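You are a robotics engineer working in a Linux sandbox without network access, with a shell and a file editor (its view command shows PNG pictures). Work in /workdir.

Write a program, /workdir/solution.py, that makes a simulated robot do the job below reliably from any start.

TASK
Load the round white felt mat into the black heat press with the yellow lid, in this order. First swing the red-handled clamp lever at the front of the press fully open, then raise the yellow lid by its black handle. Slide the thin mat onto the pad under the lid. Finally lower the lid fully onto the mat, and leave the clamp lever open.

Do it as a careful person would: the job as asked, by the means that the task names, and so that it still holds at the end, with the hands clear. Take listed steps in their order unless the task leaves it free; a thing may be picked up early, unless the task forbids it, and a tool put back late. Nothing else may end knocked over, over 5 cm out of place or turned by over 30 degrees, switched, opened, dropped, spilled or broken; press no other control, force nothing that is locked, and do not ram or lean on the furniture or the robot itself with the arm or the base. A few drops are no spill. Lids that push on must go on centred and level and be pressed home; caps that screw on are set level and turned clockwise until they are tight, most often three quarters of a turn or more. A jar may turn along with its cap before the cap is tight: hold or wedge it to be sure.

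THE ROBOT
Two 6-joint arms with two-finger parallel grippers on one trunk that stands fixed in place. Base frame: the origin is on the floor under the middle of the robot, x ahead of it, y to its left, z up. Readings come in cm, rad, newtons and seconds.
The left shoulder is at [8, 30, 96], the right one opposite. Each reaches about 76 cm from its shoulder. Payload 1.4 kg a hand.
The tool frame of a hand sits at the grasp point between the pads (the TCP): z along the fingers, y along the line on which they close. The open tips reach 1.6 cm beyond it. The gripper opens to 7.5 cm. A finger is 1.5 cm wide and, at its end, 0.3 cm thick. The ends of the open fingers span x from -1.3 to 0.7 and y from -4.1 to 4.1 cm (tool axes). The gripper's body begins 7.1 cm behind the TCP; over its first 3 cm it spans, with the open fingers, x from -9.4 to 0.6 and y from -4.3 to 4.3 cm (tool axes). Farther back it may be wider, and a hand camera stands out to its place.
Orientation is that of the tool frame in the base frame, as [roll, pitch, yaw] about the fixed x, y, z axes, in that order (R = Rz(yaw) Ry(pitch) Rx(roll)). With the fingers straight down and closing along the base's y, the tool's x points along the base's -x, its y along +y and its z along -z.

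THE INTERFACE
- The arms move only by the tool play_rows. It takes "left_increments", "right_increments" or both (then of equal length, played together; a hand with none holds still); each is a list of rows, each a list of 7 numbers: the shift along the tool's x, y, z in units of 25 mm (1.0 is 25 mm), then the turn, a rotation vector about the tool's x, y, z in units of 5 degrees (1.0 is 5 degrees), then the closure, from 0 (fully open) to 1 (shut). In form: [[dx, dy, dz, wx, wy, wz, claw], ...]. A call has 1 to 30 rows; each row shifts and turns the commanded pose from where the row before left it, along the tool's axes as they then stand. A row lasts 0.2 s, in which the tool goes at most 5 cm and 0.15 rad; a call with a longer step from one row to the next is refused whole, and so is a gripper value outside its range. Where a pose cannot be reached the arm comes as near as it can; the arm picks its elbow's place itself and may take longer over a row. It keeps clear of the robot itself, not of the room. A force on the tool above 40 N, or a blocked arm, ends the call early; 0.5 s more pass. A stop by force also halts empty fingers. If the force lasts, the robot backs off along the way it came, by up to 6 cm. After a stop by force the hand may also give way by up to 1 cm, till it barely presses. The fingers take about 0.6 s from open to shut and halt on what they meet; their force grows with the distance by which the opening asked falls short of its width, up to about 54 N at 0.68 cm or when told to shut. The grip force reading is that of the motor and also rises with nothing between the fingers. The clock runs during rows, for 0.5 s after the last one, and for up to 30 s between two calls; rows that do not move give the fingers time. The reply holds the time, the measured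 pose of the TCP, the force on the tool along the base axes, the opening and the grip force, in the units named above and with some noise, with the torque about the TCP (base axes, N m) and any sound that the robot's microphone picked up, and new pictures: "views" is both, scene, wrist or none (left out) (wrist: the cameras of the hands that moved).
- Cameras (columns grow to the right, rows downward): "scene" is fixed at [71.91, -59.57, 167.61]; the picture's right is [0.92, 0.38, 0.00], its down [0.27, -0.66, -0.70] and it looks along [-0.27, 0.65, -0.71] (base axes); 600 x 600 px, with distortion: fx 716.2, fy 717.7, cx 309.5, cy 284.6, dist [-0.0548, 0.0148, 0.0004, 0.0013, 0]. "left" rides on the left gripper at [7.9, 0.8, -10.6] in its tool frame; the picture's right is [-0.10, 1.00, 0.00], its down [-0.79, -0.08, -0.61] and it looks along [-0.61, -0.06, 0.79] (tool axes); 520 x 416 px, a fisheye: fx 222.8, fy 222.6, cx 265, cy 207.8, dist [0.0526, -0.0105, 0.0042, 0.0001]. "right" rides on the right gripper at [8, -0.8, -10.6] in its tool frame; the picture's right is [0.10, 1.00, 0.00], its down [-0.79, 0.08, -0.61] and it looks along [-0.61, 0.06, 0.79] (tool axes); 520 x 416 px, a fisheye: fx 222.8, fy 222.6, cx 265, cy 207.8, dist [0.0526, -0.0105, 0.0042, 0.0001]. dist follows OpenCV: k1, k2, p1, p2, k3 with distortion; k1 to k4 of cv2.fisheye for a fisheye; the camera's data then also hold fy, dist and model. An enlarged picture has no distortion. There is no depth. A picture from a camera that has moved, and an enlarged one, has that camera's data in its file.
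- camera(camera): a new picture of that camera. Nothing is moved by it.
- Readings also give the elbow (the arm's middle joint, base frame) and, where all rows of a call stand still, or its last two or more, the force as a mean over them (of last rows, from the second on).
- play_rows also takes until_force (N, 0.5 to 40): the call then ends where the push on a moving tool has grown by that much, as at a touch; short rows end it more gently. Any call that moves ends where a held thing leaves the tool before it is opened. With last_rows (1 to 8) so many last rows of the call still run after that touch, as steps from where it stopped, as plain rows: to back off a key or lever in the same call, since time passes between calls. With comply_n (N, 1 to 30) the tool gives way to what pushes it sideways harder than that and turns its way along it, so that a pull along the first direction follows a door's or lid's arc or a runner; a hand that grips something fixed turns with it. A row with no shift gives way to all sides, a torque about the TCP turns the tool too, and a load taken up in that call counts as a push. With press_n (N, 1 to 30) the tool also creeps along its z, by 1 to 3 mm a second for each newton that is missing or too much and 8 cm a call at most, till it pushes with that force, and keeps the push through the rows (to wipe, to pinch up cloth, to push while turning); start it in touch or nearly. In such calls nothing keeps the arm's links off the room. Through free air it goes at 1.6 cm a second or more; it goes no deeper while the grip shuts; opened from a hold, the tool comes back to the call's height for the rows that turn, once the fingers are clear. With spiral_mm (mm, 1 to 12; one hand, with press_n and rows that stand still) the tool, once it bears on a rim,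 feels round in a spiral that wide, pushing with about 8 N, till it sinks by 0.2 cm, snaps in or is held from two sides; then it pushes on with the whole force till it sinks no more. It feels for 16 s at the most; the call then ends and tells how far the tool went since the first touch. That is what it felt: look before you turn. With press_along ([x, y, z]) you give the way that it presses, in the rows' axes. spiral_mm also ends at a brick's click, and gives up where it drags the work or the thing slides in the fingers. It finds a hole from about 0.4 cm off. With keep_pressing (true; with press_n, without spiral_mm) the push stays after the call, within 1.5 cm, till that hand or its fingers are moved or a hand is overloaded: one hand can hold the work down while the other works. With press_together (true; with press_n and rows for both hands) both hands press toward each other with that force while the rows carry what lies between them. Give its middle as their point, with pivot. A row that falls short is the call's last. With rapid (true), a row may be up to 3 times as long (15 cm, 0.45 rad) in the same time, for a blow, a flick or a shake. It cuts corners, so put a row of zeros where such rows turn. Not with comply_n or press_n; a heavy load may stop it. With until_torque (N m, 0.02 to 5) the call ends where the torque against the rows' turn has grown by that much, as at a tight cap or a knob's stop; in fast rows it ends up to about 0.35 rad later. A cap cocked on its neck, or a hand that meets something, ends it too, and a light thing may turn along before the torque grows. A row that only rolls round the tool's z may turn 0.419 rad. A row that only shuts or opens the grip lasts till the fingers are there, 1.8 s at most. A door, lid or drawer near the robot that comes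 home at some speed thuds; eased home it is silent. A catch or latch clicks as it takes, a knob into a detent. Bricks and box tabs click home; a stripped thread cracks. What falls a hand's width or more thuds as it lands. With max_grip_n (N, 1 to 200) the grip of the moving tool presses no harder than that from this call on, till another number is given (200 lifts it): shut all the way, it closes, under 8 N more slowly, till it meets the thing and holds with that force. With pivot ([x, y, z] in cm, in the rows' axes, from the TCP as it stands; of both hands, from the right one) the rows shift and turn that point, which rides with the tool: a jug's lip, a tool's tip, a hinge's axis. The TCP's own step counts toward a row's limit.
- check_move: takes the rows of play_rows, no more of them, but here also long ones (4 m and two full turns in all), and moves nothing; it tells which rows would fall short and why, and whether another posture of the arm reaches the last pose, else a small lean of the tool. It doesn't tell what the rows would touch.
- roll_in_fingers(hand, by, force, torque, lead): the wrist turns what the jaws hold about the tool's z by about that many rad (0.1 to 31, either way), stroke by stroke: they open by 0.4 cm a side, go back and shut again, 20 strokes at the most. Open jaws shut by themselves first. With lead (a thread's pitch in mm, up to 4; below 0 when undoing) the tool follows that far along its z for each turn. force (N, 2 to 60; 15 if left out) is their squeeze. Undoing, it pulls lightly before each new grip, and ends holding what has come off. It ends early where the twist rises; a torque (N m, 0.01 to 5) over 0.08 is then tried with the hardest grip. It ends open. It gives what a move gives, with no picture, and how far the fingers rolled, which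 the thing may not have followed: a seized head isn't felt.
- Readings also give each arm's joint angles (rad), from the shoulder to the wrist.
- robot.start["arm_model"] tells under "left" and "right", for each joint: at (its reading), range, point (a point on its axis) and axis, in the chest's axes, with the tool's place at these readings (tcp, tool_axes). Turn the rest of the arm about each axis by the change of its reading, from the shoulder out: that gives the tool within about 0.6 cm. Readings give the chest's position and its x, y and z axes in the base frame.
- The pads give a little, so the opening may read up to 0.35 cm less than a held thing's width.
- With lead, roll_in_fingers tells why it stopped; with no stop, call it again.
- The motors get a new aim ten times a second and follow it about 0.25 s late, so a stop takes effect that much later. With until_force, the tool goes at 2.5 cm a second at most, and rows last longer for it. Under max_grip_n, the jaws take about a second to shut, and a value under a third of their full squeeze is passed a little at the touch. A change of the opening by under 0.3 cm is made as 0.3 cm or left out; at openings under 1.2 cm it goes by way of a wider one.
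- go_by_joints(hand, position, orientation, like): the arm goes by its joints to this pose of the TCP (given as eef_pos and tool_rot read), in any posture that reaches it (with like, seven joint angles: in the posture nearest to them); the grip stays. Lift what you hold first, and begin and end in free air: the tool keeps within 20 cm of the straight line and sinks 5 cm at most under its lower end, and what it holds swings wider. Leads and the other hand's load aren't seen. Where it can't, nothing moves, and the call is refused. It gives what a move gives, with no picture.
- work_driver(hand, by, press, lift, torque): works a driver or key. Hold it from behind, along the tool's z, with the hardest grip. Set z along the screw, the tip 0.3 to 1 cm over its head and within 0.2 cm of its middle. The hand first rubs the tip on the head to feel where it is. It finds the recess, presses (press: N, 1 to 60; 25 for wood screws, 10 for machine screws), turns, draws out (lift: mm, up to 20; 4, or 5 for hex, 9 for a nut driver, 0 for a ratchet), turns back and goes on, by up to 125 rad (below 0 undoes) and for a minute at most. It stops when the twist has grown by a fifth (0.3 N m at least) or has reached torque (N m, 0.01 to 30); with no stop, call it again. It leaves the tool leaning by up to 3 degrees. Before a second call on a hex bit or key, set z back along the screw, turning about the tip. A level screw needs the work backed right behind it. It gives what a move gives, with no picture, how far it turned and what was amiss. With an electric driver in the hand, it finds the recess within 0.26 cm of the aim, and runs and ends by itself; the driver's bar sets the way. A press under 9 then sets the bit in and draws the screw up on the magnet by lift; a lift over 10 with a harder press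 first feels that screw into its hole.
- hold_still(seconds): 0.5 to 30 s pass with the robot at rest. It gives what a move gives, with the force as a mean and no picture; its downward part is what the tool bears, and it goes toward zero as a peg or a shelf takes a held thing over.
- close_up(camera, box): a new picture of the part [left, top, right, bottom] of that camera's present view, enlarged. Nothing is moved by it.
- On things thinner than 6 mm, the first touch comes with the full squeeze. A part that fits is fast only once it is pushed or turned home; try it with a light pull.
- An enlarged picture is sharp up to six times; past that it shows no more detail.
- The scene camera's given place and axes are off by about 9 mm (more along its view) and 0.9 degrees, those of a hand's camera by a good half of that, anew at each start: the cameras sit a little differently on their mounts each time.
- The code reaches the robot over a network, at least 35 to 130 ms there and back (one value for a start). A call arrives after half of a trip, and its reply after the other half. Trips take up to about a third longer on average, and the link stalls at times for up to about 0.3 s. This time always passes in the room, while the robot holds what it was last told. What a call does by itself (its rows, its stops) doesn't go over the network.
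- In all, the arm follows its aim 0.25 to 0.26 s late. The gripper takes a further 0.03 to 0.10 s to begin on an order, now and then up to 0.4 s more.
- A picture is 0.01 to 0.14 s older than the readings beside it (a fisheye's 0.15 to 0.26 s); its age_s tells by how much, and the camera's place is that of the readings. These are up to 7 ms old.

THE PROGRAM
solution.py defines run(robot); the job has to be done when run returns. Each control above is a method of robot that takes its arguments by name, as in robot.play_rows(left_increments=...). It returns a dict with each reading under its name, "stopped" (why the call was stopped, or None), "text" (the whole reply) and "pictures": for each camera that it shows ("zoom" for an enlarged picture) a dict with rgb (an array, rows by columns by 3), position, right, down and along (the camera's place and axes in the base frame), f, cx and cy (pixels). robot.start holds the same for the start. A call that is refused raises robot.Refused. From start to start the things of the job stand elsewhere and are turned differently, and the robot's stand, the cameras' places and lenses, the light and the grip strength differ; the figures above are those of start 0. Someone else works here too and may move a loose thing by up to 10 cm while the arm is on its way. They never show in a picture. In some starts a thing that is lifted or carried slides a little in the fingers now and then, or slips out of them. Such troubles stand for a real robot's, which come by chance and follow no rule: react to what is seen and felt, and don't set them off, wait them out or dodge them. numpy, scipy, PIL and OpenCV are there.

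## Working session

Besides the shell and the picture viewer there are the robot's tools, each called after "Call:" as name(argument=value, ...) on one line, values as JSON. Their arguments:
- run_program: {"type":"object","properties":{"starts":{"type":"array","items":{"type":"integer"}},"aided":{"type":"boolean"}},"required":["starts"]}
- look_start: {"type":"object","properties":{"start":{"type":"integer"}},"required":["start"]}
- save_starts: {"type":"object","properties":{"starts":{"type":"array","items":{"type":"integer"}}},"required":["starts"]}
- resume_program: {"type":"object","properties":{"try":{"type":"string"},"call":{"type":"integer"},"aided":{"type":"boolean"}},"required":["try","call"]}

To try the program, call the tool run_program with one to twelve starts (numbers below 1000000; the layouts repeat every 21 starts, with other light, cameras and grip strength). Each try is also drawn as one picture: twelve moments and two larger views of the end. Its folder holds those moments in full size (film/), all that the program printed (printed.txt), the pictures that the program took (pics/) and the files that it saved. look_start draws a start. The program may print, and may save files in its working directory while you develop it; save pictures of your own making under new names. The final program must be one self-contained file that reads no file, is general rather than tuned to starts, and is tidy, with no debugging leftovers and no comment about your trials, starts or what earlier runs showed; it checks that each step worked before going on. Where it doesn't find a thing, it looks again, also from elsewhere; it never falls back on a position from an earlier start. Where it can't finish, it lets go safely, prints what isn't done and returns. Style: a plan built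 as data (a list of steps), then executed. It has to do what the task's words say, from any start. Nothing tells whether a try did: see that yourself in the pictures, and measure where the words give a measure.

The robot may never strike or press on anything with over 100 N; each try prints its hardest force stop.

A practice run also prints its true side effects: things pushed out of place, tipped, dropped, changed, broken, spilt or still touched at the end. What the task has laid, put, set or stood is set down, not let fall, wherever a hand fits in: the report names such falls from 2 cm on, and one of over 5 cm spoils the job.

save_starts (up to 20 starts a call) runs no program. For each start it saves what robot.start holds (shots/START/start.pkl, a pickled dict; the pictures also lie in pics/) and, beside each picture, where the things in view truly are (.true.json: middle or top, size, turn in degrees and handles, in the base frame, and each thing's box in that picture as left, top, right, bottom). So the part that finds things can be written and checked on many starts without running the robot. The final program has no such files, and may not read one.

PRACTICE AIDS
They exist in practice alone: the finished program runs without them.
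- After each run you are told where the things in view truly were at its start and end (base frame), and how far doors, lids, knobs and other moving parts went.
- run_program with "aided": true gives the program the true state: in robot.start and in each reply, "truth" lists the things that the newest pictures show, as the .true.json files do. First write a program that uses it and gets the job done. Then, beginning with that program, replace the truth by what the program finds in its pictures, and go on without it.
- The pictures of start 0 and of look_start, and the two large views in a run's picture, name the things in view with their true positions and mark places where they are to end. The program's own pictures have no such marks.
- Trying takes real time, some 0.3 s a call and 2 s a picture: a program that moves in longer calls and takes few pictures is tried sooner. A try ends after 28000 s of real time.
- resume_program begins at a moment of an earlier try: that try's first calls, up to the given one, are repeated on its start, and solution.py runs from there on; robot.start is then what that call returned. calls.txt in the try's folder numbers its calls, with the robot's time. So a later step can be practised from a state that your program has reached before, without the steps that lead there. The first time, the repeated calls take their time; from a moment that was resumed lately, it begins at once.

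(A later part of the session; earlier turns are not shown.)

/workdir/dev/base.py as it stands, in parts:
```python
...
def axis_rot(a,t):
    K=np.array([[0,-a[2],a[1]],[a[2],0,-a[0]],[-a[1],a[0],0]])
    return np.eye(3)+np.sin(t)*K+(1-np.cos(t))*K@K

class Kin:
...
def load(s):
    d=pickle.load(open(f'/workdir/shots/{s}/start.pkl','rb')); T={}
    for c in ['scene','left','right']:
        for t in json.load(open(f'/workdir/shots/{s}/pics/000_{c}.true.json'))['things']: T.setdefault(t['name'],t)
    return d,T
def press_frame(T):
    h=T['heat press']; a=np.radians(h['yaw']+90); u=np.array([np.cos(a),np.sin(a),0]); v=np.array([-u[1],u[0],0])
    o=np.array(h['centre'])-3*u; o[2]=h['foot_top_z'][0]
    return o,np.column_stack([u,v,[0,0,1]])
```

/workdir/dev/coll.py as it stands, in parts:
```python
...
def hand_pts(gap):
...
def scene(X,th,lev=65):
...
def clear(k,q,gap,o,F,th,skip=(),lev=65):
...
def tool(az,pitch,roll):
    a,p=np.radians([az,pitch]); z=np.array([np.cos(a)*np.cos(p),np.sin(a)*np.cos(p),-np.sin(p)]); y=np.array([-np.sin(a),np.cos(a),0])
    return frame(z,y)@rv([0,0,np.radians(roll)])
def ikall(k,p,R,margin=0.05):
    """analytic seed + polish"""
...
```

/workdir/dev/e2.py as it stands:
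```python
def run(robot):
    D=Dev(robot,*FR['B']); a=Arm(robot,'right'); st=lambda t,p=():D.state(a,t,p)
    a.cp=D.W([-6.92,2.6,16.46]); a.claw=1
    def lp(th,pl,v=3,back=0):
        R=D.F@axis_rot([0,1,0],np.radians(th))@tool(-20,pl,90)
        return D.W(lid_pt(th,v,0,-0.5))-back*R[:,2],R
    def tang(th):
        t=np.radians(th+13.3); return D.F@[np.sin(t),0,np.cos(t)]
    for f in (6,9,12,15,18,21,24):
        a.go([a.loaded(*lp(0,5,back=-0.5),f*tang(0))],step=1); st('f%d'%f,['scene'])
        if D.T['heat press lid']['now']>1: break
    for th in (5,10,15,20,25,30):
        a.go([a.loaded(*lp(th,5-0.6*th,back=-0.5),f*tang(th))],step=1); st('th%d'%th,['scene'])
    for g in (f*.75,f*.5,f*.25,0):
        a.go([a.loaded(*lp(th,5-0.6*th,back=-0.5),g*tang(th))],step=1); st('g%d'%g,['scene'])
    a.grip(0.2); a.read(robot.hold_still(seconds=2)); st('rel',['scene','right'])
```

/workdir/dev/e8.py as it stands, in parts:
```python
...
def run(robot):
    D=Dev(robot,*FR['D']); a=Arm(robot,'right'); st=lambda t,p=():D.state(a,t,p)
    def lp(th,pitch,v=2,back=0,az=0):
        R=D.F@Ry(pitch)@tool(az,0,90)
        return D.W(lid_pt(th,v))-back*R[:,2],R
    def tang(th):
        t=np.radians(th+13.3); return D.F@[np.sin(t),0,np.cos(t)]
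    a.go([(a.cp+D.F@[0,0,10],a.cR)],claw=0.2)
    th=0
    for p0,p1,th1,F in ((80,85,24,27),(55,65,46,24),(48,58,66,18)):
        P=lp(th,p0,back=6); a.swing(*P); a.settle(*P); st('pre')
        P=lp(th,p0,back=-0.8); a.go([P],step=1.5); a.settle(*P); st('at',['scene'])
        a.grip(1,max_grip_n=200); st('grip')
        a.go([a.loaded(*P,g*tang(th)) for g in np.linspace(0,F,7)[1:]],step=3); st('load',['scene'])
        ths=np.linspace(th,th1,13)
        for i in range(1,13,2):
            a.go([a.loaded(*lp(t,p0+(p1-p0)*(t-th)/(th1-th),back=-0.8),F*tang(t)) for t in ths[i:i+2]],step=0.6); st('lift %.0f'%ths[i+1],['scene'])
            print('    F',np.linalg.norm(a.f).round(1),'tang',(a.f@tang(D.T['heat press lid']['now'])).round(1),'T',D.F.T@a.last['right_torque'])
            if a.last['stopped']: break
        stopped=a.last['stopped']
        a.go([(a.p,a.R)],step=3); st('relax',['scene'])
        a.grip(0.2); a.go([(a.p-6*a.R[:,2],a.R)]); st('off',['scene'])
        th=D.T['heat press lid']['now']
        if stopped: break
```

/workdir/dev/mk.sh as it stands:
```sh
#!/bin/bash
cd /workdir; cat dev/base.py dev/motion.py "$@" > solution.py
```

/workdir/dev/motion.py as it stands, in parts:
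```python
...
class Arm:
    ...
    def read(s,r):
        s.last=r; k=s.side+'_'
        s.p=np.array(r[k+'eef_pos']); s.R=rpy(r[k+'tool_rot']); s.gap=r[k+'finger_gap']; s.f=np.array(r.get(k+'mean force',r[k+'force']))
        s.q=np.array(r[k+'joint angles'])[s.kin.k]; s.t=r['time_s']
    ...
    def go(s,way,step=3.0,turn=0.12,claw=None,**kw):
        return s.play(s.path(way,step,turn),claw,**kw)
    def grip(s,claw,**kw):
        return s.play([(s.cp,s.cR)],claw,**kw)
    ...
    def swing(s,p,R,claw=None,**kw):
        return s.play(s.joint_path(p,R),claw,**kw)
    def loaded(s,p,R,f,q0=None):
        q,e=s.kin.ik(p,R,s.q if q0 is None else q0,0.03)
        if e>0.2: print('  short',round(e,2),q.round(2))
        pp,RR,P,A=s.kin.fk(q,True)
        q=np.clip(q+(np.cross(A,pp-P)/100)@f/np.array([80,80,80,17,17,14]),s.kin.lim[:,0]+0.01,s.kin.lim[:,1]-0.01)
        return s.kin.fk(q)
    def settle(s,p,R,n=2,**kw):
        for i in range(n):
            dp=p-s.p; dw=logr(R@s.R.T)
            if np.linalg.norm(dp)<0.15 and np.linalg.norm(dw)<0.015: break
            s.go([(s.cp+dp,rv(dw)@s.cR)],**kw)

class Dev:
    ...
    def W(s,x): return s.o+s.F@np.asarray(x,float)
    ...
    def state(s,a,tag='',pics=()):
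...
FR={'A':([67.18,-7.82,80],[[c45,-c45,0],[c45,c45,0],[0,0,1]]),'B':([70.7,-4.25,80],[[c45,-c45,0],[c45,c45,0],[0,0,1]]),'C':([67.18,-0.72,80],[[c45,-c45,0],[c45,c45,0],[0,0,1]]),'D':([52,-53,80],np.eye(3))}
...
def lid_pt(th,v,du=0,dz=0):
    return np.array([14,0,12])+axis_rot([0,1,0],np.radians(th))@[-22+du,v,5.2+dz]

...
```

```bash
cd /workdir/dev; cat > s_lid.py <<'E'
from coll import *
import sys
Ry=lambda d: axis_rot([0,1,0],np.radians(d))
for s in (9,0,1,12):
  d,T=load(s); o,F=press_frame(T); k=Kin(d,'right')
  print('start',s,'  th:',*['%7d'%t for t in range(0,66,8)])
  for roll,v,az in ((90,2,-15),(90,3.5,-25),(90,4,-35),(-90,2,-15),(-90,1.5,-25),(-90,3,-5)):
    row=[]
    for th in range(0,66,8):
      ok=[]
      for p in range(-20,95,3):
        R=Ry(p)@tool(az,0,roll); x=np.array([14,0,12])+Ry(th)@[-22,v,5.2]+0.3*R[:,2]
        q=ikall(k,o+F@x,F@R,0.05)
        if q is not None and q[2]>0.3 and clear(k,q,4.5,o,F,th,skip=('bar',))[0]>0.7: ok.append(p)
      row.append('%3d..%2d'%(ok[0],ok[-1]) if ok else '   -   ')
    print('%4d %3.1f %3d '%(roll,v,az),*row)
E
time python3 s_lid.py
```

```text
start 9   th:       0       8      16      24      32      40      48      56      64
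  90 2.0 -15   -2..88  -2..85   7..76  16..70  22..64  31..58  40..52    -       -   
  90 3.5 -25    1..94  -2..88   7..82  13..76  22..70  31..64  37..55  46..49    -   
  90 4.0 -35    1..94  -5..94   4..85  13..79  19..73  28..67  37..58  43..52    -   
 -90 2.0 -15    1..94  -2..88   7..82  16..76  22..70  31..64  40..58  46..52    -   
 -90 1.5 -25   13..94  22..94  28..88  37..82  46..76  52..70  61..61    -       -   
 -90 3.0  -5    1..91  -2..85   4..79  13..73  22..67  28..61  37..55  46..49    -   
start 0   th:       0       8      16      24      32      40      48      56      64
  90 2.0 -15   -8..64  -2..58   7..52  16..46  22..40  31..31    -       -       -   
  90 3.5 -25   -8..70  -2..67   7..58  13..52  22..43  31..37    -       -       -   
  90 4.0 -35   -8..76  -5..70   4..64  13..55  19..49  28..40    -       -       -   
 -90 2.0 -15   -8..73  -2..67   7..61  16..55  22..46  31..37    -       -       -   
 -90 1.5 -25   13..76  22..73  28..64  37..55  46..46    -       -       -       -   
 -90 3.0  -5   -8..70  -5..64   4..58  13..52  22..43  28..37    -       -       -   
start 1   th:       0       8      16      24      32      40      48      56      64
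  90 2.0 -15   -8..55  -2..49   7..43  16..37  22..28    -       -       -       -   
  90 3.5 -25   -8..61  -2..55   7..49  13..40  22..34    -       -       -       -   
  90 4.0 -35   -8..64  -5..58   4..52  13..46  19..37  28..28    -       -       -   
 -90 2.0 -15   -8..64  -2..58   7..49  16..43  22..34    -       -       -       -   
 -90 1.5 -25   13..64  22..58  28..52  37..43    -       -       -       -       -   
 -90 3.0  -5  -11..61  -5..55   4..49  13..40  22..34    -       -       -       -   
start 12   th:       0       8      16      24      32      40      48      56      64
  90 2.0 -15   -8..61  -2..55   7..49  16..40  22..34    -       -       -       -   
  90 3.5 -25   -8..64  -2..58   7..52  13..46  22..37    -       -       -       -   
  90 4.0 -35   -8..67  -5..61   4..55  13..46  19..40  28..31    -       -       -   
 -90 2.0 -15   -8..67  -2..61   7..52  16..46  22..37    -       -       -       -   
 -90 1.5 -25   13..67  22..61  28..55  37..46    -       -       -       -       -   
 -90 3.0  -5  -11..64  -2..58   4..52  13..46  22..37  28..28    -       -       -   
real	0m8.847s
user	0m9.010s
sys	0m0.028s
```

```bash
cd /workdir/dev; cat > s_lid2.py <<'E'
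from coll import *
import sys,itertools
np.set_printoptions(precision=2,suppress=True,linewidth=160)
Ry=lambda d: axis_rot([0,1,0],np.radians(d))
def cands():
    for v,az,g,roll in itertools.product((-4,0,2,4,5,6),range(-60,31,15),range(-50,11,10),(90,-90)):
        yield 'bar',[-22,v,5.2],Ry(g)@tool(az,0,roll),(v,az,g,roll)
    for h,az,g,roll in itertools.product((2.5,3.5),range(-120,31,15),range(-50,21,10),(0,180)):
        yield 'post',[-22,8,h],tool(az,g,roll),(h,az,g,roll)
Hh,nf=hand_pts(4.0); C=[]
for name,x,R,par in cands():
    p=np.array([14,0,12])+x-0.2*R[:,2]; X=Hh[:,:3]@R.T+p; S=scene(X,0)
    cl=min((S[n]-Hh[:,3]).min() for n in ('lid','tongue','postR')+(('postL',) if name=='bar' else ('bar',)))
    if cl>0.5: C.append((name,np.array(x)-0.2*R[:,2],R,par,cl))
print(len(C))
for s in (1,0,12,9):
  d,T=load(s); o,F=press_frame(T)
  for side in ('right','left'):
    k=Kin(d,side); res=[]
    for name,x,R,par,cl in C:
      for th in range(66,30,-3):
        q=ikall(k,o+F@([14,0,12]+Ry(th)@x),F@Ry(th)@R,0.05)
        if q is not None and q[2]>0.25:
            c=clear(k,q,4,o,F,th,skip=('bar','postL'))
            if c[2]['cage']>2: res.append((th,round(cl,1),name,par,q,round(c[2]['cage'],1))); break
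    res.sort(key=lambda r:(-r[0],-r[1])); print(s,side)
    for nm in ('bar','post'):
      for r in [r for r in res if r[2]==nm][:4]: print('   ',*r)
E
time python3 s_lid2.py
```

```text
219
1 right
    42 0.5 bar (2, -15, -20, -90) [ 0.47  0.89  0.67  0.38  1.54 -1.69] 13.2
    39 1.5 bar (2, -45, -10, 90) [0.47 0.92 0.57 0.48 2.07 1.4 ] 13.9
    39 1.4 bar (4, -30, -10, 90) [0.42 0.89 0.57 0.55 1.77 1.39] 13.0
    39 0.7 bar (4, -45, -10, 90) [0.5  0.86 0.67 0.45 2.1  1.41] 11.9
    54 0.6 post (2.5, -60, -40, 0) [ 0.68  1.    0.72 -0.23  2.19 -0.83] 8.4
    51 0.6 post (3.5, -75, -40, 0) [ 0.71  1.19  0.56 -0.54  2.33 -1.14] 5.7
    48 0.8 post (2.5, -60, -30, 0) [ 0.7   0.97  0.76 -0.18  2.33 -0.71] 9.2
    48 0.5 post (2.5, -75, -30, 0) [ 0.73  1.21  0.49 -0.42  2.51 -1.05] 6.2
1 left
    33 0.7 bar (2, -60, -10, 90) [ 0.63  0.99  0.65  0.13  1.9  -1.15] 12.4
    33 0.6 bar (4, -60, 10, 90) [ 0.58  0.99  0.46  0.48  1.76 -0.82] 10.2
    66 0.8 post (2.5, -60, -30, 0) [0.36 0.75 0.86 0.16 1.84 0.99] 3.8
    66 0.8 post (2.5, -60, -20, 0) [0.31 0.87 0.56 0.44 1.65 1.  ] 2.3
    66 0.6 post (2.5, -60, -40, 0) [ 0.41  0.72  1.01 -0.06  2.04  0.96] 4.7
    60 0.9 post (2.5, -60, -10, 0) [0.32 0.9  0.47 0.54 1.54 0.91] 3.1
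0 right
    48 0.5 bar (2, -15, -20, -90) [ 0.45  0.81  0.68  0.55  1.53 -1.73] 12.0
    45 1.5 bar (2, -45, -10, 90) [0.45 0.84 0.57 0.63 2.07 1.36] 12.4
    45 0.8 bar (0, -60, -10, 90) [0.5  0.92 0.51 0.56 2.36 1.33] 9.4
    45 0.7 bar (2, -60, -10, 90) [0.53 0.87 0.6  0.53 2.4  1.36] 9.4
    63 0.6 post (2.5, -60, -40, 0) [ 0.68  0.93  0.68  0.02  2.19 -0.85] 5.7
    60 0.6 post (3.5, -75, -40, 0) [ 0.71  1.    0.78 -0.42  2.33 -1.15] 2.8
    57 0.8 post (2.5, -60, -30, 0) [ 0.69  0.9   0.71  0.08  2.33 -0.73] 6.7
    57 0.6 post (3.5, -75, -30, 0) [ 0.73  1.11  0.52 -0.2   2.5  -1.06] 2.7
0 left
    36 0.7 bar (2, -60, -10, 90) [ 0.7   0.99  0.59  0.23  1.95 -1.08] 12.1
    33 1.3 bar (2, -60, 0, 90) [ 0.7   1.04  0.47  0.36  1.92 -0.95] 12.5
    33 0.6 bar (4, -60, 10, 90) [ 0.68  0.91  0.62  0.4   1.84 -0.79] 10.2
    66 0.8 post (2.5, -60, -30, 0) [0.46 0.65 1.03 0.1  1.94 1.01] 3.8
    66 0.8 post (2.5, -60, -20, 0) [0.4  0.71 0.84 0.32 1.74 1.02] 2.3
    66 0.6 post (2.5, -60, -40, 0) [ 0.51  0.64  1.14 -0.1   2.13  0.97] 4.7
    63 0.9 post (2.5, -60, -10, 0) [0.38 0.78 0.66 0.5  1.58 0.98] 2.0
12 right
    45 0.5 bar (2, -15, -20, -90) [ 0.56  0.96  0.46  0.57  1.63 -1.66] 12.6
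    39 1.5 bar (2, -45, -10, 90) [0.56 0.81 0.76 0.42 2.15 1.44] 13.9
    39 1.4 bar (4, -30, -10, 90) [0.51 0.77 0.8  0.46 1.85 1.43] 13.0
    39 1.3 bar (0, -45, -10, 90) [0.52 0.84 0.71 0.44 2.12 1.42] 14.5
    54 0.6 post (2.5, -60, -40, 0) [ 0.77  0.98  0.76 -0.26  2.28 -0.84] 8.3
    51 0.8 post (2.5, -60, -30, 0) [ 0.79  1.09  0.47  0.04  2.42 -0.71] 8.4
    51 0.6 post (3.5, -75, -40, 0) [ 0.8   1.18  0.59 -0.59  2.41 -1.18] 5.7
    48 0.5 post (2.5, -75, -30, 0) [ 0.81  1.21  0.51 -0.47  2.59 -1.1 ] 6.2
12 left
    48 0.7 bar (2, -60, -10, 90) [ 0.5   0.85  0.62  0.41  1.7  -0.93] 8.4
    45 1.3 bar (2, -60, 0, 90) [ 0.5   0.91  0.48  0.55  1.66 -0.82] 9.6
    45 0.6 bar (4, -60, 10, 90) [ 0.46  0.85  0.51  0.63  1.56 -0.68] 7.0
    42 0.8 bar (0, -60, -10, 90) [ 0.56  0.89  0.66  0.29  1.79 -1.01] 10.3
    66 0.8 post (2.5, -60, -30, 0) [0.32 0.52 1.24 0.01 1.8  0.98] 3.8
    66 0.8 post (2.5, -60, -20, 0) [0.27 0.58 1.06 0.23 1.61 0.98] 2.3
    66 0.6 post (2.5, -60, -40, 0) [ 0.37  0.5   1.35 -0.19  2.    0.96] 4.7
    63 0.9 post (2.5, -60, -10, 0) [0.25 0.63 0.92 0.39 1.46 0.93] 2.0
9 right
    63 0.5 bar (2, -15, -20, -90) [-0.28  0.62  0.7   0.96  1.63 -1.76] 7.7
    60 1.5 bar (2, -45, -10, 90) [-0.27  0.68  0.58  1.03  2.16  1.32] 6.7
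    60 1.3 bar (0, -45, -10, 90) [-0.31  0.73  0.49  1.05  2.13  1.29] 6.7
    60 0.8 bar (0, -60, -10, 90) [-0.23  0.65  0.73  0.83  2.45  1.29] 4.3
    66 0.8 post (2.5, -60, -30, 0) [-0.01  0.45  1.31  0.1   2.41 -0.72] 3.8
    66 0.8 post (2.5, -60, -20, 0) [ 0.    0.63  0.9   0.55  2.52 -0.53] 2.3
    66 0.6 post (2.5, -60, -40, 0) [-0.03  0.35  1.57 -0.23  2.26 -0.84] 4.7
    66 0.5 post (2.5, -45, -20, 0) [-0.06  0.68  0.65  0.88  2.25 -0.38] 3.6
9 left
real	0m5.010s
user	0m5.169s
sys	0m0.040s
```

```bash
cd /workdir; python3 - <<'E'
s=open('dev/e8.py').read()
s=s.replace("def lp(th,pitch,v=2,back=0,az=0):","def lp(th,pitch,v=3,back=0,az=-25):")
s=s.replace("((80,85,24,27),(55,65,46,24),(48,58,66,18))","((60,79,16,26),(48,67,32,24),(38,54,46,20),(42,47,56,16))")
s=s.replace("P=lp(th,p0,back=6)","P=lp(th,p0,back=4.5)").replace("a.p-6*a.R","a.p-4.5*a.R").replace("back=-0.8","back=-0.5")
s=s.replace("np.linspace(th,th1,13)","np.linspace(th,th1,9)").replace("range(1,13,2)","range(1,9,2)").replace("claw=0.2","claw=0.35").replace("a.grip(0.2)","a.grip(0.35)")
open('dev/e8.py','w').write(s)
E
dev/mk.sh dev/e8.py
```

```text
(no output)
```

Call:
resume_program(try="008_start9", call=15, aided=true)

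```text
start 9: the program ran to its end; ended at 43 s after 22 calls; force stops 1, the hardest at 40 N; side effects: none; picture: runs/019_start9/film.png
truly, at the start (base frame, cm): heat press clamp lever middle [37.6, -53.0, 95.8], turned to -0.0 degrees (shut 0.0, open 65.0); heat press lid middle [51.9, -53.0, 89.9], turned to -0.0 degrees (shut 0.0, open 65.0); felt slipmat middle [49.1, -27.2, 80.1], turned 89.0 degrees; heat press pad top [52.0, -53.0, 87.2], turned -90.0 degrees; heat press switch middle [36.8, -62.5, 83.1], turned to -18.0 degrees (shut -18.0, open 18.0); heat press temperature knob middle [37.0, -57.5, 83.7], turned to -0.0 degrees (shut -135.0, open 135.0); sprung clamp tongue middle [39.5, -53.0, 90.0], slid to 0.22 (shut 0.0, open 0.5); sponge middle [32.0, 54.8, 92.6]; side plate middle [54.0, 57.8, 92.0], turned 90.0 degrees; heat press middle [55.0, -53.0, 88.0], turned -90.0 degrees; board wiper middle [48.0, -10.0, 81.5], turned 90.0 degrees; top tea unit drawer middle [54.9, 67.5, 78.7], slid to 0.0 (shut 0.0, open 47.5); side plate middle [75.0, 57.8, 92.0], turned 90.0 degrees; slice of bread middle [75.1, 57.8, 92.3]
truly, at the end (base frame, cm): heat press clamp lever middle [30.5, -53.0, 89.3], turned to 65.0 degrees (shut 0.0, open 65.0); heat press lid middle [51.8, -53.0, 92.0], turned to 8.4 degrees (shut 0.0, open 65.0); felt slipmat middle [49.1, -27.2, 80.1], turned 89.0 degrees; sprung clamp tongue middle [39.5, -53.0, 94.1], slid to -0.0 (shut 0.0, open 0.5); heat press temperature knob middle [37.0, -57.5, 83.7], turned to 0.0 degrees (shut -135.0, open 135.0); heat press middle [55.0, -53.0, 88.0], turned -90.0 degrees; heat press switch middle [36.8, -62.5, 83.1], turned to -18.0 degrees (shut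 -18.0, open 18.0); sponge middle [32.0, 54.8, 92.6]; side plate middle [54.0, 57.8, 92.0], turned 90.0 degrees; desk fan vanes middle [66.3, -23.0, 106.5], turned to 0.0 degrees (shut 0.0, open 180.0); desk fan speed dial middle [63.5, -23.0, 84.7], turned to 0.0 degrees (shut 0.0, open 120.0); desk fan middle [70.5, -23.0, 99.9], turned -90.0 degrees; board wiper middle [48.0, -10.0, 81.5], turned 90.0 degrees; top tea unit drawer middle [54.9, 67.5, 78.7], slid to 0.0 (shut 0.0, open 47.5); side plate middle [75.0, 57.8, 92.0], turned 90.0 degrees; slice of bread middle [75.1, 57.8, 92.3]
truly, parts that move: heat press clamp lever turns from 0 (shut) to 65 (open) degrees: -0 at the start, -0 to 65 on the way, 65 at the end; heat press lid turns from 0 (shut) to 65 (open) degrees: -0 at the start, -0 to 8.5 on the way, 8.4 at the end; heat press switch turns from -18 (shut) to 18 (open) degrees: -18 at the start, -18 to -18 on the way, -18 at the end; heat press temperature knob turns from -135 (shut) to 135 (open) degrees: -0 at the start, -0 to -0 on the way, 0 at the end; sprung clamp tongue slides from 0 (shut) to 5 (open) mm: 2.2 at the start, -0 to 2.2 on the way, -0 at the end; top tea unit drawer slides from 0 (shut) to 475 (open) mm: 0 at the start, 0 to 0 on the way, 0 at the end; desk fan vanes turns from 0 (shut) to 180 (open) degrees: 0 at the start, 0 to 0 on the way, 0 at the end; desk fan speed dial turns from 0 (shut) to 120 (open) degrees: 0 at the start, 0 to 0 on the way, 0 at the end
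pre: t=24.7 p=[-9.93  4.95 20.72] cmd=[-9.73  4.94 20.26] dR=[-1.1 -0.3  0.4] gap=4.93 f=[-1.6 -0.1 -1.4] q=[-0.5  -0.01  1.87  0.63  1.73  1.14] | lever=65.0 lid=-0.0  
at: t=26.8 p=[-7.73  2.78 16.8 ] cmd=[-7.6   2.75 15.69] dR=[-1.2 -0.6  0.3] gap=4.93 f=[-2.1  1.5  0. ] q=[-0.52  0.12  1.89  0.48  1.71  1.11] | lever=65.0 lid=-0.0  
grip: t=28.1 p=[-7.86  2.76 16.56] cmd=[-7.6   2.75 15.69] dR=[-1.9  0.5  1.5] gap=2.18 f=[-1.   0.7  1.2] q=[-0.52  0.12  1.89  0.48  1.72  1.08] | lever=65.0 lid=-0.0  
STOPPED stopped in row 9 (right hand): the arm was blocked; the commanded pose is now the measured 9
load: t=30.9 p=[-7.81  2.94 16.62] cmd=[-7.81  2.94 16.62] dR=[0. 0. 0.] gap=2.18 f=[-0.7  0.  -4.8] q=[-0.52  0.12  1.89  0.48  1.72  1.07] | lever=65.0 lid=0.0  
lift 4: t=38.5 p=[-7.21  3.04 18.52] cmd=[-1.67  1.74 34.25] dR=[ 8.7 28.7  1.3] gap=2.18 f=[ -8.2  -0.9 -31.5] q=[-0.49  0.16  1.74  0.63  1.75  1.07] | lever=65.0 lid=3.4  
    F 32.6 tang -32.5 T [-0.02 -0.04  0.69]
lift 8: t=39.5 p=[-6.74  3.09 20.14] cmd=[-1.06  2.05 34.76] dR=[ 8.1 28.3  1.5] gap=2.18 f=[ -3.4  -2.9 -28.2] q=[-0.47  0.23  1.55  0.82  1.8   1.07] | lever=65.0 lid=7.7  
    F 28.6 tang -27.5 T [-0.03  0.16  0.6 ]
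STOPPED stopped in row 2 (right hand): the force on the tool passed its limit at 40 N (the reading 2
lift 12: t=40.5 p=[-7.    2.95 20.  ] cmd=[-7.    2.95 20.  ] dR=[0. 0. 0.] gap=2.18 f=[ 9.3 -4.3  2.8] q=[-0.47  0.27  1.5   0.88  1.81  1.06] | lever=65.0 lid=8.4  
    F 10.6 tang 6.0 T [0.16 0.41 0.06]
relax: t=41.3 p=[-6.96  3.03 19.89] cmd=[-7.    2.95 20.  ] dR=[0.  0.  0.1] gap=2.18 f=[ 1.6 -1.2 -0.6] q=[-0.47  0.27  1.51  0.87  1.81  1.06] | lever=65.0 lid=8.4  
off: t=43.3 p=[-7.99  5.   23.43] cmd=[-8.21  4.89 23.75] dR=[ 0.3 -0.9  0.1] gap=4.87 f=[ 0.6  0.  -2.9] q=[-0.43  0.19  1.47  0.98  1.82  1.1 ] | lever=65.0 lid=8.4
```

```bash
cd /workdir; cat > dev/e8.py <<'E'
HINGE=np.array([14,0,12.])
def Ry(d): return axis_rot([0,1,0],np.radians(d))
def run(robot):
    D=Dev(robot,*FR['D']); a=Arm(robot,'right'); st=lambda t,p=():D.state(a,t,p)
    def lp(th,pitch,v=3,back=0,az=-25):
        R=D.F@Ry(pitch)@tool(az,0,90)
        return D.W(lid_pt(th,v))-back*R[:,2],R
    def tang(th):
        t=np.radians(th+13.3); return D.F@[np.sin(t),0,np.cos(t)]
    a.go([(a.cp+D.F@[0,0,10],a.cR)],claw=0.35)
    th=0
    for p0,p1,th1,F in ((62,76,16,25),(50,65,32,24),(38,54,46,20),(42,47,56,16)):
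        P=lp(th,p0,back=4.5); a.swing(*P); a.settle(*P); st('pre')
        P=lp(th,p0,back=-0.5); a.go([P],step=1.5); a.settle(*P); st('at',['scene'])
        a.grip(1,max_grip_n=200); st('grip')
        ths=np.linspace(th,th1,33)
        ramp=[a.loaded(*P,g*tang(th)) for g in np.linspace(0,F,13)[1:]]
        for i in range(1,33,8):
            a.go(ramp+[a.loaded(*lp(t,p0+(p1-p0)*(t-th)/(th1-th),back=-0.5),F*tang(t)) for t in ths[i:i+8]],step=3); st('lift %.0f'%ths[i+7],['scene'])
            ramp=[]
            print('    F',np.linalg.norm(a.f).round(1),'tang',(a.f@tang(D.T['heat press lid']['now'])).round(1),'T',D.F.T@a.last['right_torque'])
            if a.last['stopped']: break
        stopped=a.last['stopped']
        a.go([(a.p,a.R)],step=3); st('relax',['scene'])
        a.grip(0.35); a.go([(a.p-4.5*a.R[:,2],a.R)])
        th=D.T['heat press lid']['now']
E
dev/mk.sh dev/e8.py
```

```text
(no output)
```

Call:
resume_program(try="008_start9", call=15, aided=true)

```text
start 9: the program ran to its end; ended at 82 s after 59 calls; force stops 1, the hardest at 40 N; side effects: none; picture: runs/020_start9/film.png
truly, at the start (base frame, cm): heat press clamp lever middle [37.6, -53.0, 95.8], turned to -0.0 degrees (shut 0.0, open 65.0); heat press lid middle [51.9, -53.0, 89.9], turned to -0.0 degrees (shut 0.0, open 65.0); felt slipmat middle [49.1, -27.2, 80.1], turned 89.0 degrees; heat press pad top [52.0, -53.0, 87.2], turned -90.0 degrees; heat press switch middle [36.8, -62.5, 83.1], turned to -18.0 degrees (shut -18.0, open 18.0); heat press temperature knob middle [37.0, -57.5, 83.7], turned to -0.0 degrees (shut -135.0, open 135.0); sprung clamp tongue middle [39.5, -53.0, 90.0], slid to 0.22 (shut 0.0, open 0.5); sponge middle [32.0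, 54.8, 92.6]; side plate middle [54.0, 57.8, 92.0], turned 90.0 degrees; heat press middle [55.0, -53.0, 88.0], turned -90.0 degrees; board wiper middle [48.0, -10.0, 81.5], turned 90.0 degrees; top tea unit drawer middle [54.9, 67.5, 78.7], slid to 0.0 (shut 0.0, open 47.5); side plate middle [75.0, 57.8, 92.0], turned 90.0 degrees; slice of bread middle [75.1, 57.8, 92.3]
truly, at the end (base frame, cm): heat press clamp lever middle [30.5, -53.0, 89.3], turned to 65.0 degrees (shut 0.0, open 65.0); heat press lid middle [51.8, -53.0, 92.2], turned to 9.2 degrees (shut 0.0, open 65.0); felt slipmat middle [49.1, -27.2, 80.1], turned 89.0 degrees; sprung clamp tongue middle [39.5, -53.0, 94.5], slid to -0.0 (shut 0.0, open 0.5); heat press temperature knob middle [37.0, -57.5, 83.7], turned to -0.0 degrees (shut -135.0, open 135.0); heat press middle [55.0, -53.0, 88.0], turned -90.0 degrees; heat press switch middle [36.8, -62.5, 83.1], turned to -18.0 degrees (shut -18.0, open 18.0); sponge middle [32.0, 54.8, 92.6]; side plate middle [54.0, 57.8, 92.0], turned 90.0 degrees; desk fan vanes middle [66.3, -23.0, 106.5], turned to 0.0 degrees (shut 0.0, open 180.0); desk fan speed dial middle [63.5, -23.0, 84.7], turned to 0.0 degrees (shut 0.0, open 120.0); desk fan middle [70.5, -23.0, 99.9], turned -90.0 degrees; board wiper middle [48.0, -10.0, 81.5], turned 90.0 degrees; top tea unit drawer middle [54.9, 67.5, 78.7], slid to 0.0 (shut 0.0, open 47.5); side plate middle [75.0, 57.8, 92.0], turned 90.0 degrees; slice of bread middle [75.1, 57.8, 92.3]
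truly, parts that move: heat press clamp lever turns from 0 (shut) to 65 (open) degrees: -0 at the start, -0 to 65 on the way, 65 at the end; heat press lid turns from 0 (shut) to 65 (open) degrees: -0 at the start, -0 to 9.6 on the way, 9.2 at the end; heat press switch turns from -18 (shut) to 18 (open) degrees: -18 at the start, -18 to -18 on the way, -18 at the end; heat press temperature knob turns from -135 (shut) to 135 (open) degrees: -0 at the start, -0 to -0 on the way, -0 at the end; sprung clamp tongue slides from 0 (shut) to 5 (open) mm: 2.2 at the start, -0 to 2.2 on the way, -0 at the end; top tea unit drawer slides from 0 (shut) to 475 (open) mm: 0 at the start, 0 to 0 on the way, 0 at the end; desk fan vanes turns from 0 (shut) to 180 (open) degrees: 0 at the start, 0 to 0 on the way, 0 at the end; desk fan speed dial turns from 0 (shut) to 120 (open) degrees: 0 at the start, 0 to 0 on the way, 0 at the end
1.64  1.13] | lever=65.0 lid=8.9  
STOPPED stopped in row 20 (right hand): the arm was blocked; the commanded pose is now the measure 20
lift 15: t=50.7 p=[-6.82  2.86 20.51] cmd=[-6.82  2.86 20.51] dR=[0. 0. 0.] gap=2.18 f=[-0.9  0.2 -5.1] q=[-0.51  0.1   1.79  0.55  1.72  1.09] | lever=65.0 lid=9.6  
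    F 5.2 tang -5.0 T [-0.18 -0.09  0.09]
relax: t=51.5 p=[-6.79  2.88 20.49] cmd=[-6.82  2.86 20.51] dR=[ 0.1 -0.   0. ] gap=2.18 f=[-0.3 -0.3 -1.9] q=[-0.51  0.1   1.79  0.55  1.71  1.09] | lever=65.0 lid=9.6  
pre: t=56.2 p=[-10.05   4.81  23.45] cmd=[-10.61   4.82  22.86] dR=[ 0.4 -1.8 -0.4] gap=4.9 f=[ 2.5 -1.3 -0.7] q=[-0.59 -0.23  2.19  0.2   1.52  1.22] | lever=65.0 lid=9.6  
at: t=59.1 p=[-6.43  2.82 20.58] cmd=[-6.6   2.54 19.93] dR=[ 0.8 -1.7 -0.3] gap=4.9 f=[-2.7 -0.2  1.8] q=[-0.58 -0.04  2.14  0.05  1.53  1.23] | lever=65.0 lid=9.6  
grip: t=60.1 p=[-6.61  2.78 20.25] cmd=[-6.6   2.54 19.93] dR=[-0.6 -0.6  0.7] gap=2.21 f=[-2.5  1.2  0.4] q=[-0.58 -0.04  2.15  0.06  1.54  1.19] | lever=65.0 lid=9.6  
STOPPED stopped in row 20 (right hand): the arm was blocked; the commanded pose is now the measure 20
lift 19: t=65.2 p=[-6.77  2.88 20.41] cmd=[-6.77  2.88 20.41] dR=[0. 0. 0.] gap=2.18 f=[ 0.1 -0.4 -3.3] q=[-0.53  0.02  1.95  0.35  1.65  1.12] | lever=65.0 lid=9.4  
    F 3.3 tang -3.0 T [-0.47 -0.27  0.19]
relax: t=66.0 p=[-6.76  2.88 20.39] cmd=[-6.77  2.88 20.41] dR=[ 0.1 -0.  -0. ] gap=2.18 f=[ 0.4 -0.9 -1.8] q=[-0.53  0.02  1.95  0.35  1.65  1.12] | lever=65.0 lid=9.4  
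pre: t=70.5 p=[-9.88  4.89 23.35] cmd=[-10.36   4.72  23.12] dR=[ 1.6 -1.6 -0.5] gap=4.9 f=[ 2.6 -0.1 -0.7] q=[-0.57 -0.19  2.11  0.3   1.56  1.2 ] | lever=65.0 lid=9.4  
at: t=73.3 p=[-6.43  2.8  20.41] cmd=[-6.62  2.46 20.01] dR=[ 1.8 -1.8 -0.9] gap=4.9 f=[-3.5  1.8 -2. ] q=[-0.57 -0.01  2.07  0.16  1.57  1.2 ] | lever=65.0 lid=9.4  
grip: t=74.3 p=[-6.63  2.73 20.17] cmd=[-6.62  2.46 20.01] dR=[ 0.5 -0.5  0.3] gap=2.21 f=[-3.1  1.3 -0.4] q=[-0.57 -0.01  2.07  0.17  1.57  1.16] | lever=65.0 lid=9.4  
STOPPED stopped in row 20 (right hand): the arm was blocked; the commanded pose is now the measure 20
lift 21: t=79.4 p=[-6.86  2.9  20.4 ] cmd=[-6.86  2.9  20.4 ] dR=[0. 0. 0.] gap=2.21 f=[-0.1 -0.4 -3.7] q=[-0.53  0.05  1.88  0.44  1.66  1.11] | lever=65.0 lid=9.3  
    F 3.7 tang -3.5 T [-0.27 -0.05  0.19]
relax: t=80.2 p=[-6.84  2.9  20.37] cmd=[-6.86  2.9  20.4 ] dR=[ 0.1 -0.  -0. ] gap=2.21 f=[ 0.1 -0.5 -0.9] q=[-0.53  0.05  1.88  0.44  1.66  1.11] | lever=65.0 lid=9.3
```

```bash
cd /workdir; cut -c1-220 runs/020_start9/printed.txt | head -18; ls runs/020_start9/pics/*scene.png | head -20; python3 - <<'E'
from PIL import Image
import glob
fs=sorted(glob.glob('/workdir/runs/020_start9/pics/*scene.png'))
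ims=[Image.open(f).crop((170,200,470,500)).resize((750,750),Image.LANCZOS) for f in (fs[0],fs[3],fs[4],fs[-1])]
M=Image.new('RGB',(1500,1500))
for i,m in enumerate(ims): M.paste(m,(i%2*750,i//2*750))
M.save('/workdir/m.png')
E
```

```text
pre: t=23.9 p=[-9.95  4.9  20.72] cmd=[-9.53  4.68 20.49] dR=[-0.7  0.1  0.6] gap=4.93 f=[-4.2  0.3 -2.2] q=[-0.49  0.01  1.83  0.68  1.75  1.13] | lever=65.0 lid=-0.0  
at: t=26.0 p=[-7.68  2.75 16.76] cmd=[-7.6   2.81 15.62] dR=[-1.4 -0.6  0.2] gap=4.93 f=[0.9 0.  2.3] q=[-0.52  0.14  1.85  0.53  1.73  1.11] | lever=65.0 lid=-0.0  
grip: t=27.0 p=[-7.94  2.79 16.59] cmd=[-7.6   2.81 15.62] dR=[-2.1  0.4  1.6] gap=2.18 f=[-1.5  1.1  0.5] q=[-0.52  0.14  1.85  0.53  1.73  1.08] | lever=65.0 lid=-0.0  
lift 4: t=31.6 p=[-7.32  3.05 18.37] cmd=[-1.77  1.71 33.39] dR=[ 7.8 27.9  1.2] gap=2.18 f=[ -7.    0.2 -32.6] q=[-0.49  0.17  1.72  0.65  1.77  1.07] | lever=65.0 lid=3.0  
    F 33.3 tang -33.3 T [-0.04 -0.01  0.58]
lift 8: t=33.8 p=[-6.9   3.11 19.7 ] cmd=[-1.17  2.03 34.23] dR=[ 7.4 28.1  1.3] gap=2.18 f=[ -8.8  -0.7 -30.1] q=[-0.47  0.23  1.57  0.8   1.8   1.07] | lever=65.0 lid=6.5  
    F 31.4 tang -31.3 T [ 0.05 -0.07  0.63]
STOPPED stopped in row 7 (right hand): the force on the tool passed its limit at 40 N (the reading 8
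lift 12: t=35.7 p=[-6.92  3.   20.16] cmd=[-6.92  3.   20.16] dR=[0. 0. 0.] gap=2.18 f=[ 3.9 -2.7  2.3] q=[-0.46  0.29  1.46  0.93  1.83  1.06] | lever=65.0 lid=9.0  
    F 5.3 tang 3.6 T [0.15 0.34 0.1 ]
relax: t=36.5 p=[-6.9   3.01 20.12] cmd=[-6.92  3.   20.16] dR=[ 0.1 -0.  -0. ] gap=2.18 f=[ 3.9 -2.7  2.6] q=[-0.46  0.29  1.46  0.93  1.83  1.06] | lever=65.0 lid=9.0  
pre: t=41.4 p=[-9.61  4.9  23.57] cmd=[-9.97  4.83 23.47] dR=[-0.1 -1.3  0.1] gap=4.87 f=[ 0.  -0.2  0. ] q=[-0.53 -0.11  1.94  0.51  1.64  1.17] | lever=65.0 lid=9.0  
at: t=44.2 p=[-6.52  2.75 20.37] cmd=[-6.81  2.41 20.02] dR=[-0.2 -1.6 -0.2] gap=4.87 f=[-4.3  2.7 -2.1] q=[-0.54  0.04  1.93  0.36  1.63  1.17] | lever=65.0 lid=8.9  
grip: t=45.6 p=[-6.87  2.69 20.08] cmd=[-6.81  2.41 20.02] dR=[-1.2 -0.1  1. ] gap=2.21 f=[-4.   2.7 -0.8] q=[-0.55  0.04  1.93  0.38  1.64  1.13] | lever=65.0 lid=8.9  
STOPPED stopped in row 20 (right hand): the arm was blocked; the commanded pose is now the measure 20
lift 15: t=50.7 p=[-6.82  2.86 20.51] cmd=[-6.82  2.86 20.51] dR=[0. 0. 0.] gap=2.18 f=[-0.9  0.2 -5.1] q=[-0.51  0.1   1.79  0.55  1.72  1.09] | lever=65.0 lid=9.6  
    F 5.2 tang -5.0 T [-0.18 -0.09  0.09]
relax: t=51.5 p=[-6.79  2.88 20.49] cmd=[-6.82  2.86 20.51] dR=[ 0.1 -0.   0. ] gap=2.18 f=[-0.3 -0.3 -1.9] q=[-0.51  0.1   1.79  0.55  1.71  1.09] | lever=65.0 lid=9.6  
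runs/020_start9/pics/027_scene.png
runs/020_start9/pics/031_scene.png
runs/020_start9/pics/033_scene.png
runs/020_start9/pics/035_scene.png
runs/020_start9/pics/037_scene.png
runs/020_start9/pics/047_scene.png
runs/020_start9/pics/051_scene.png
runs/020_start9/pics/053_scene.png
runs/020_start9/pics/063_scene.png
runs/020_start9/pics/067_scene.png
runs/020_start9/pics/069_scene.png
runs/020_start9/pics/079_scene.png
runs/020_start9/pics/083_scene.png
runs/020_start9/pics/085_scene.png
```

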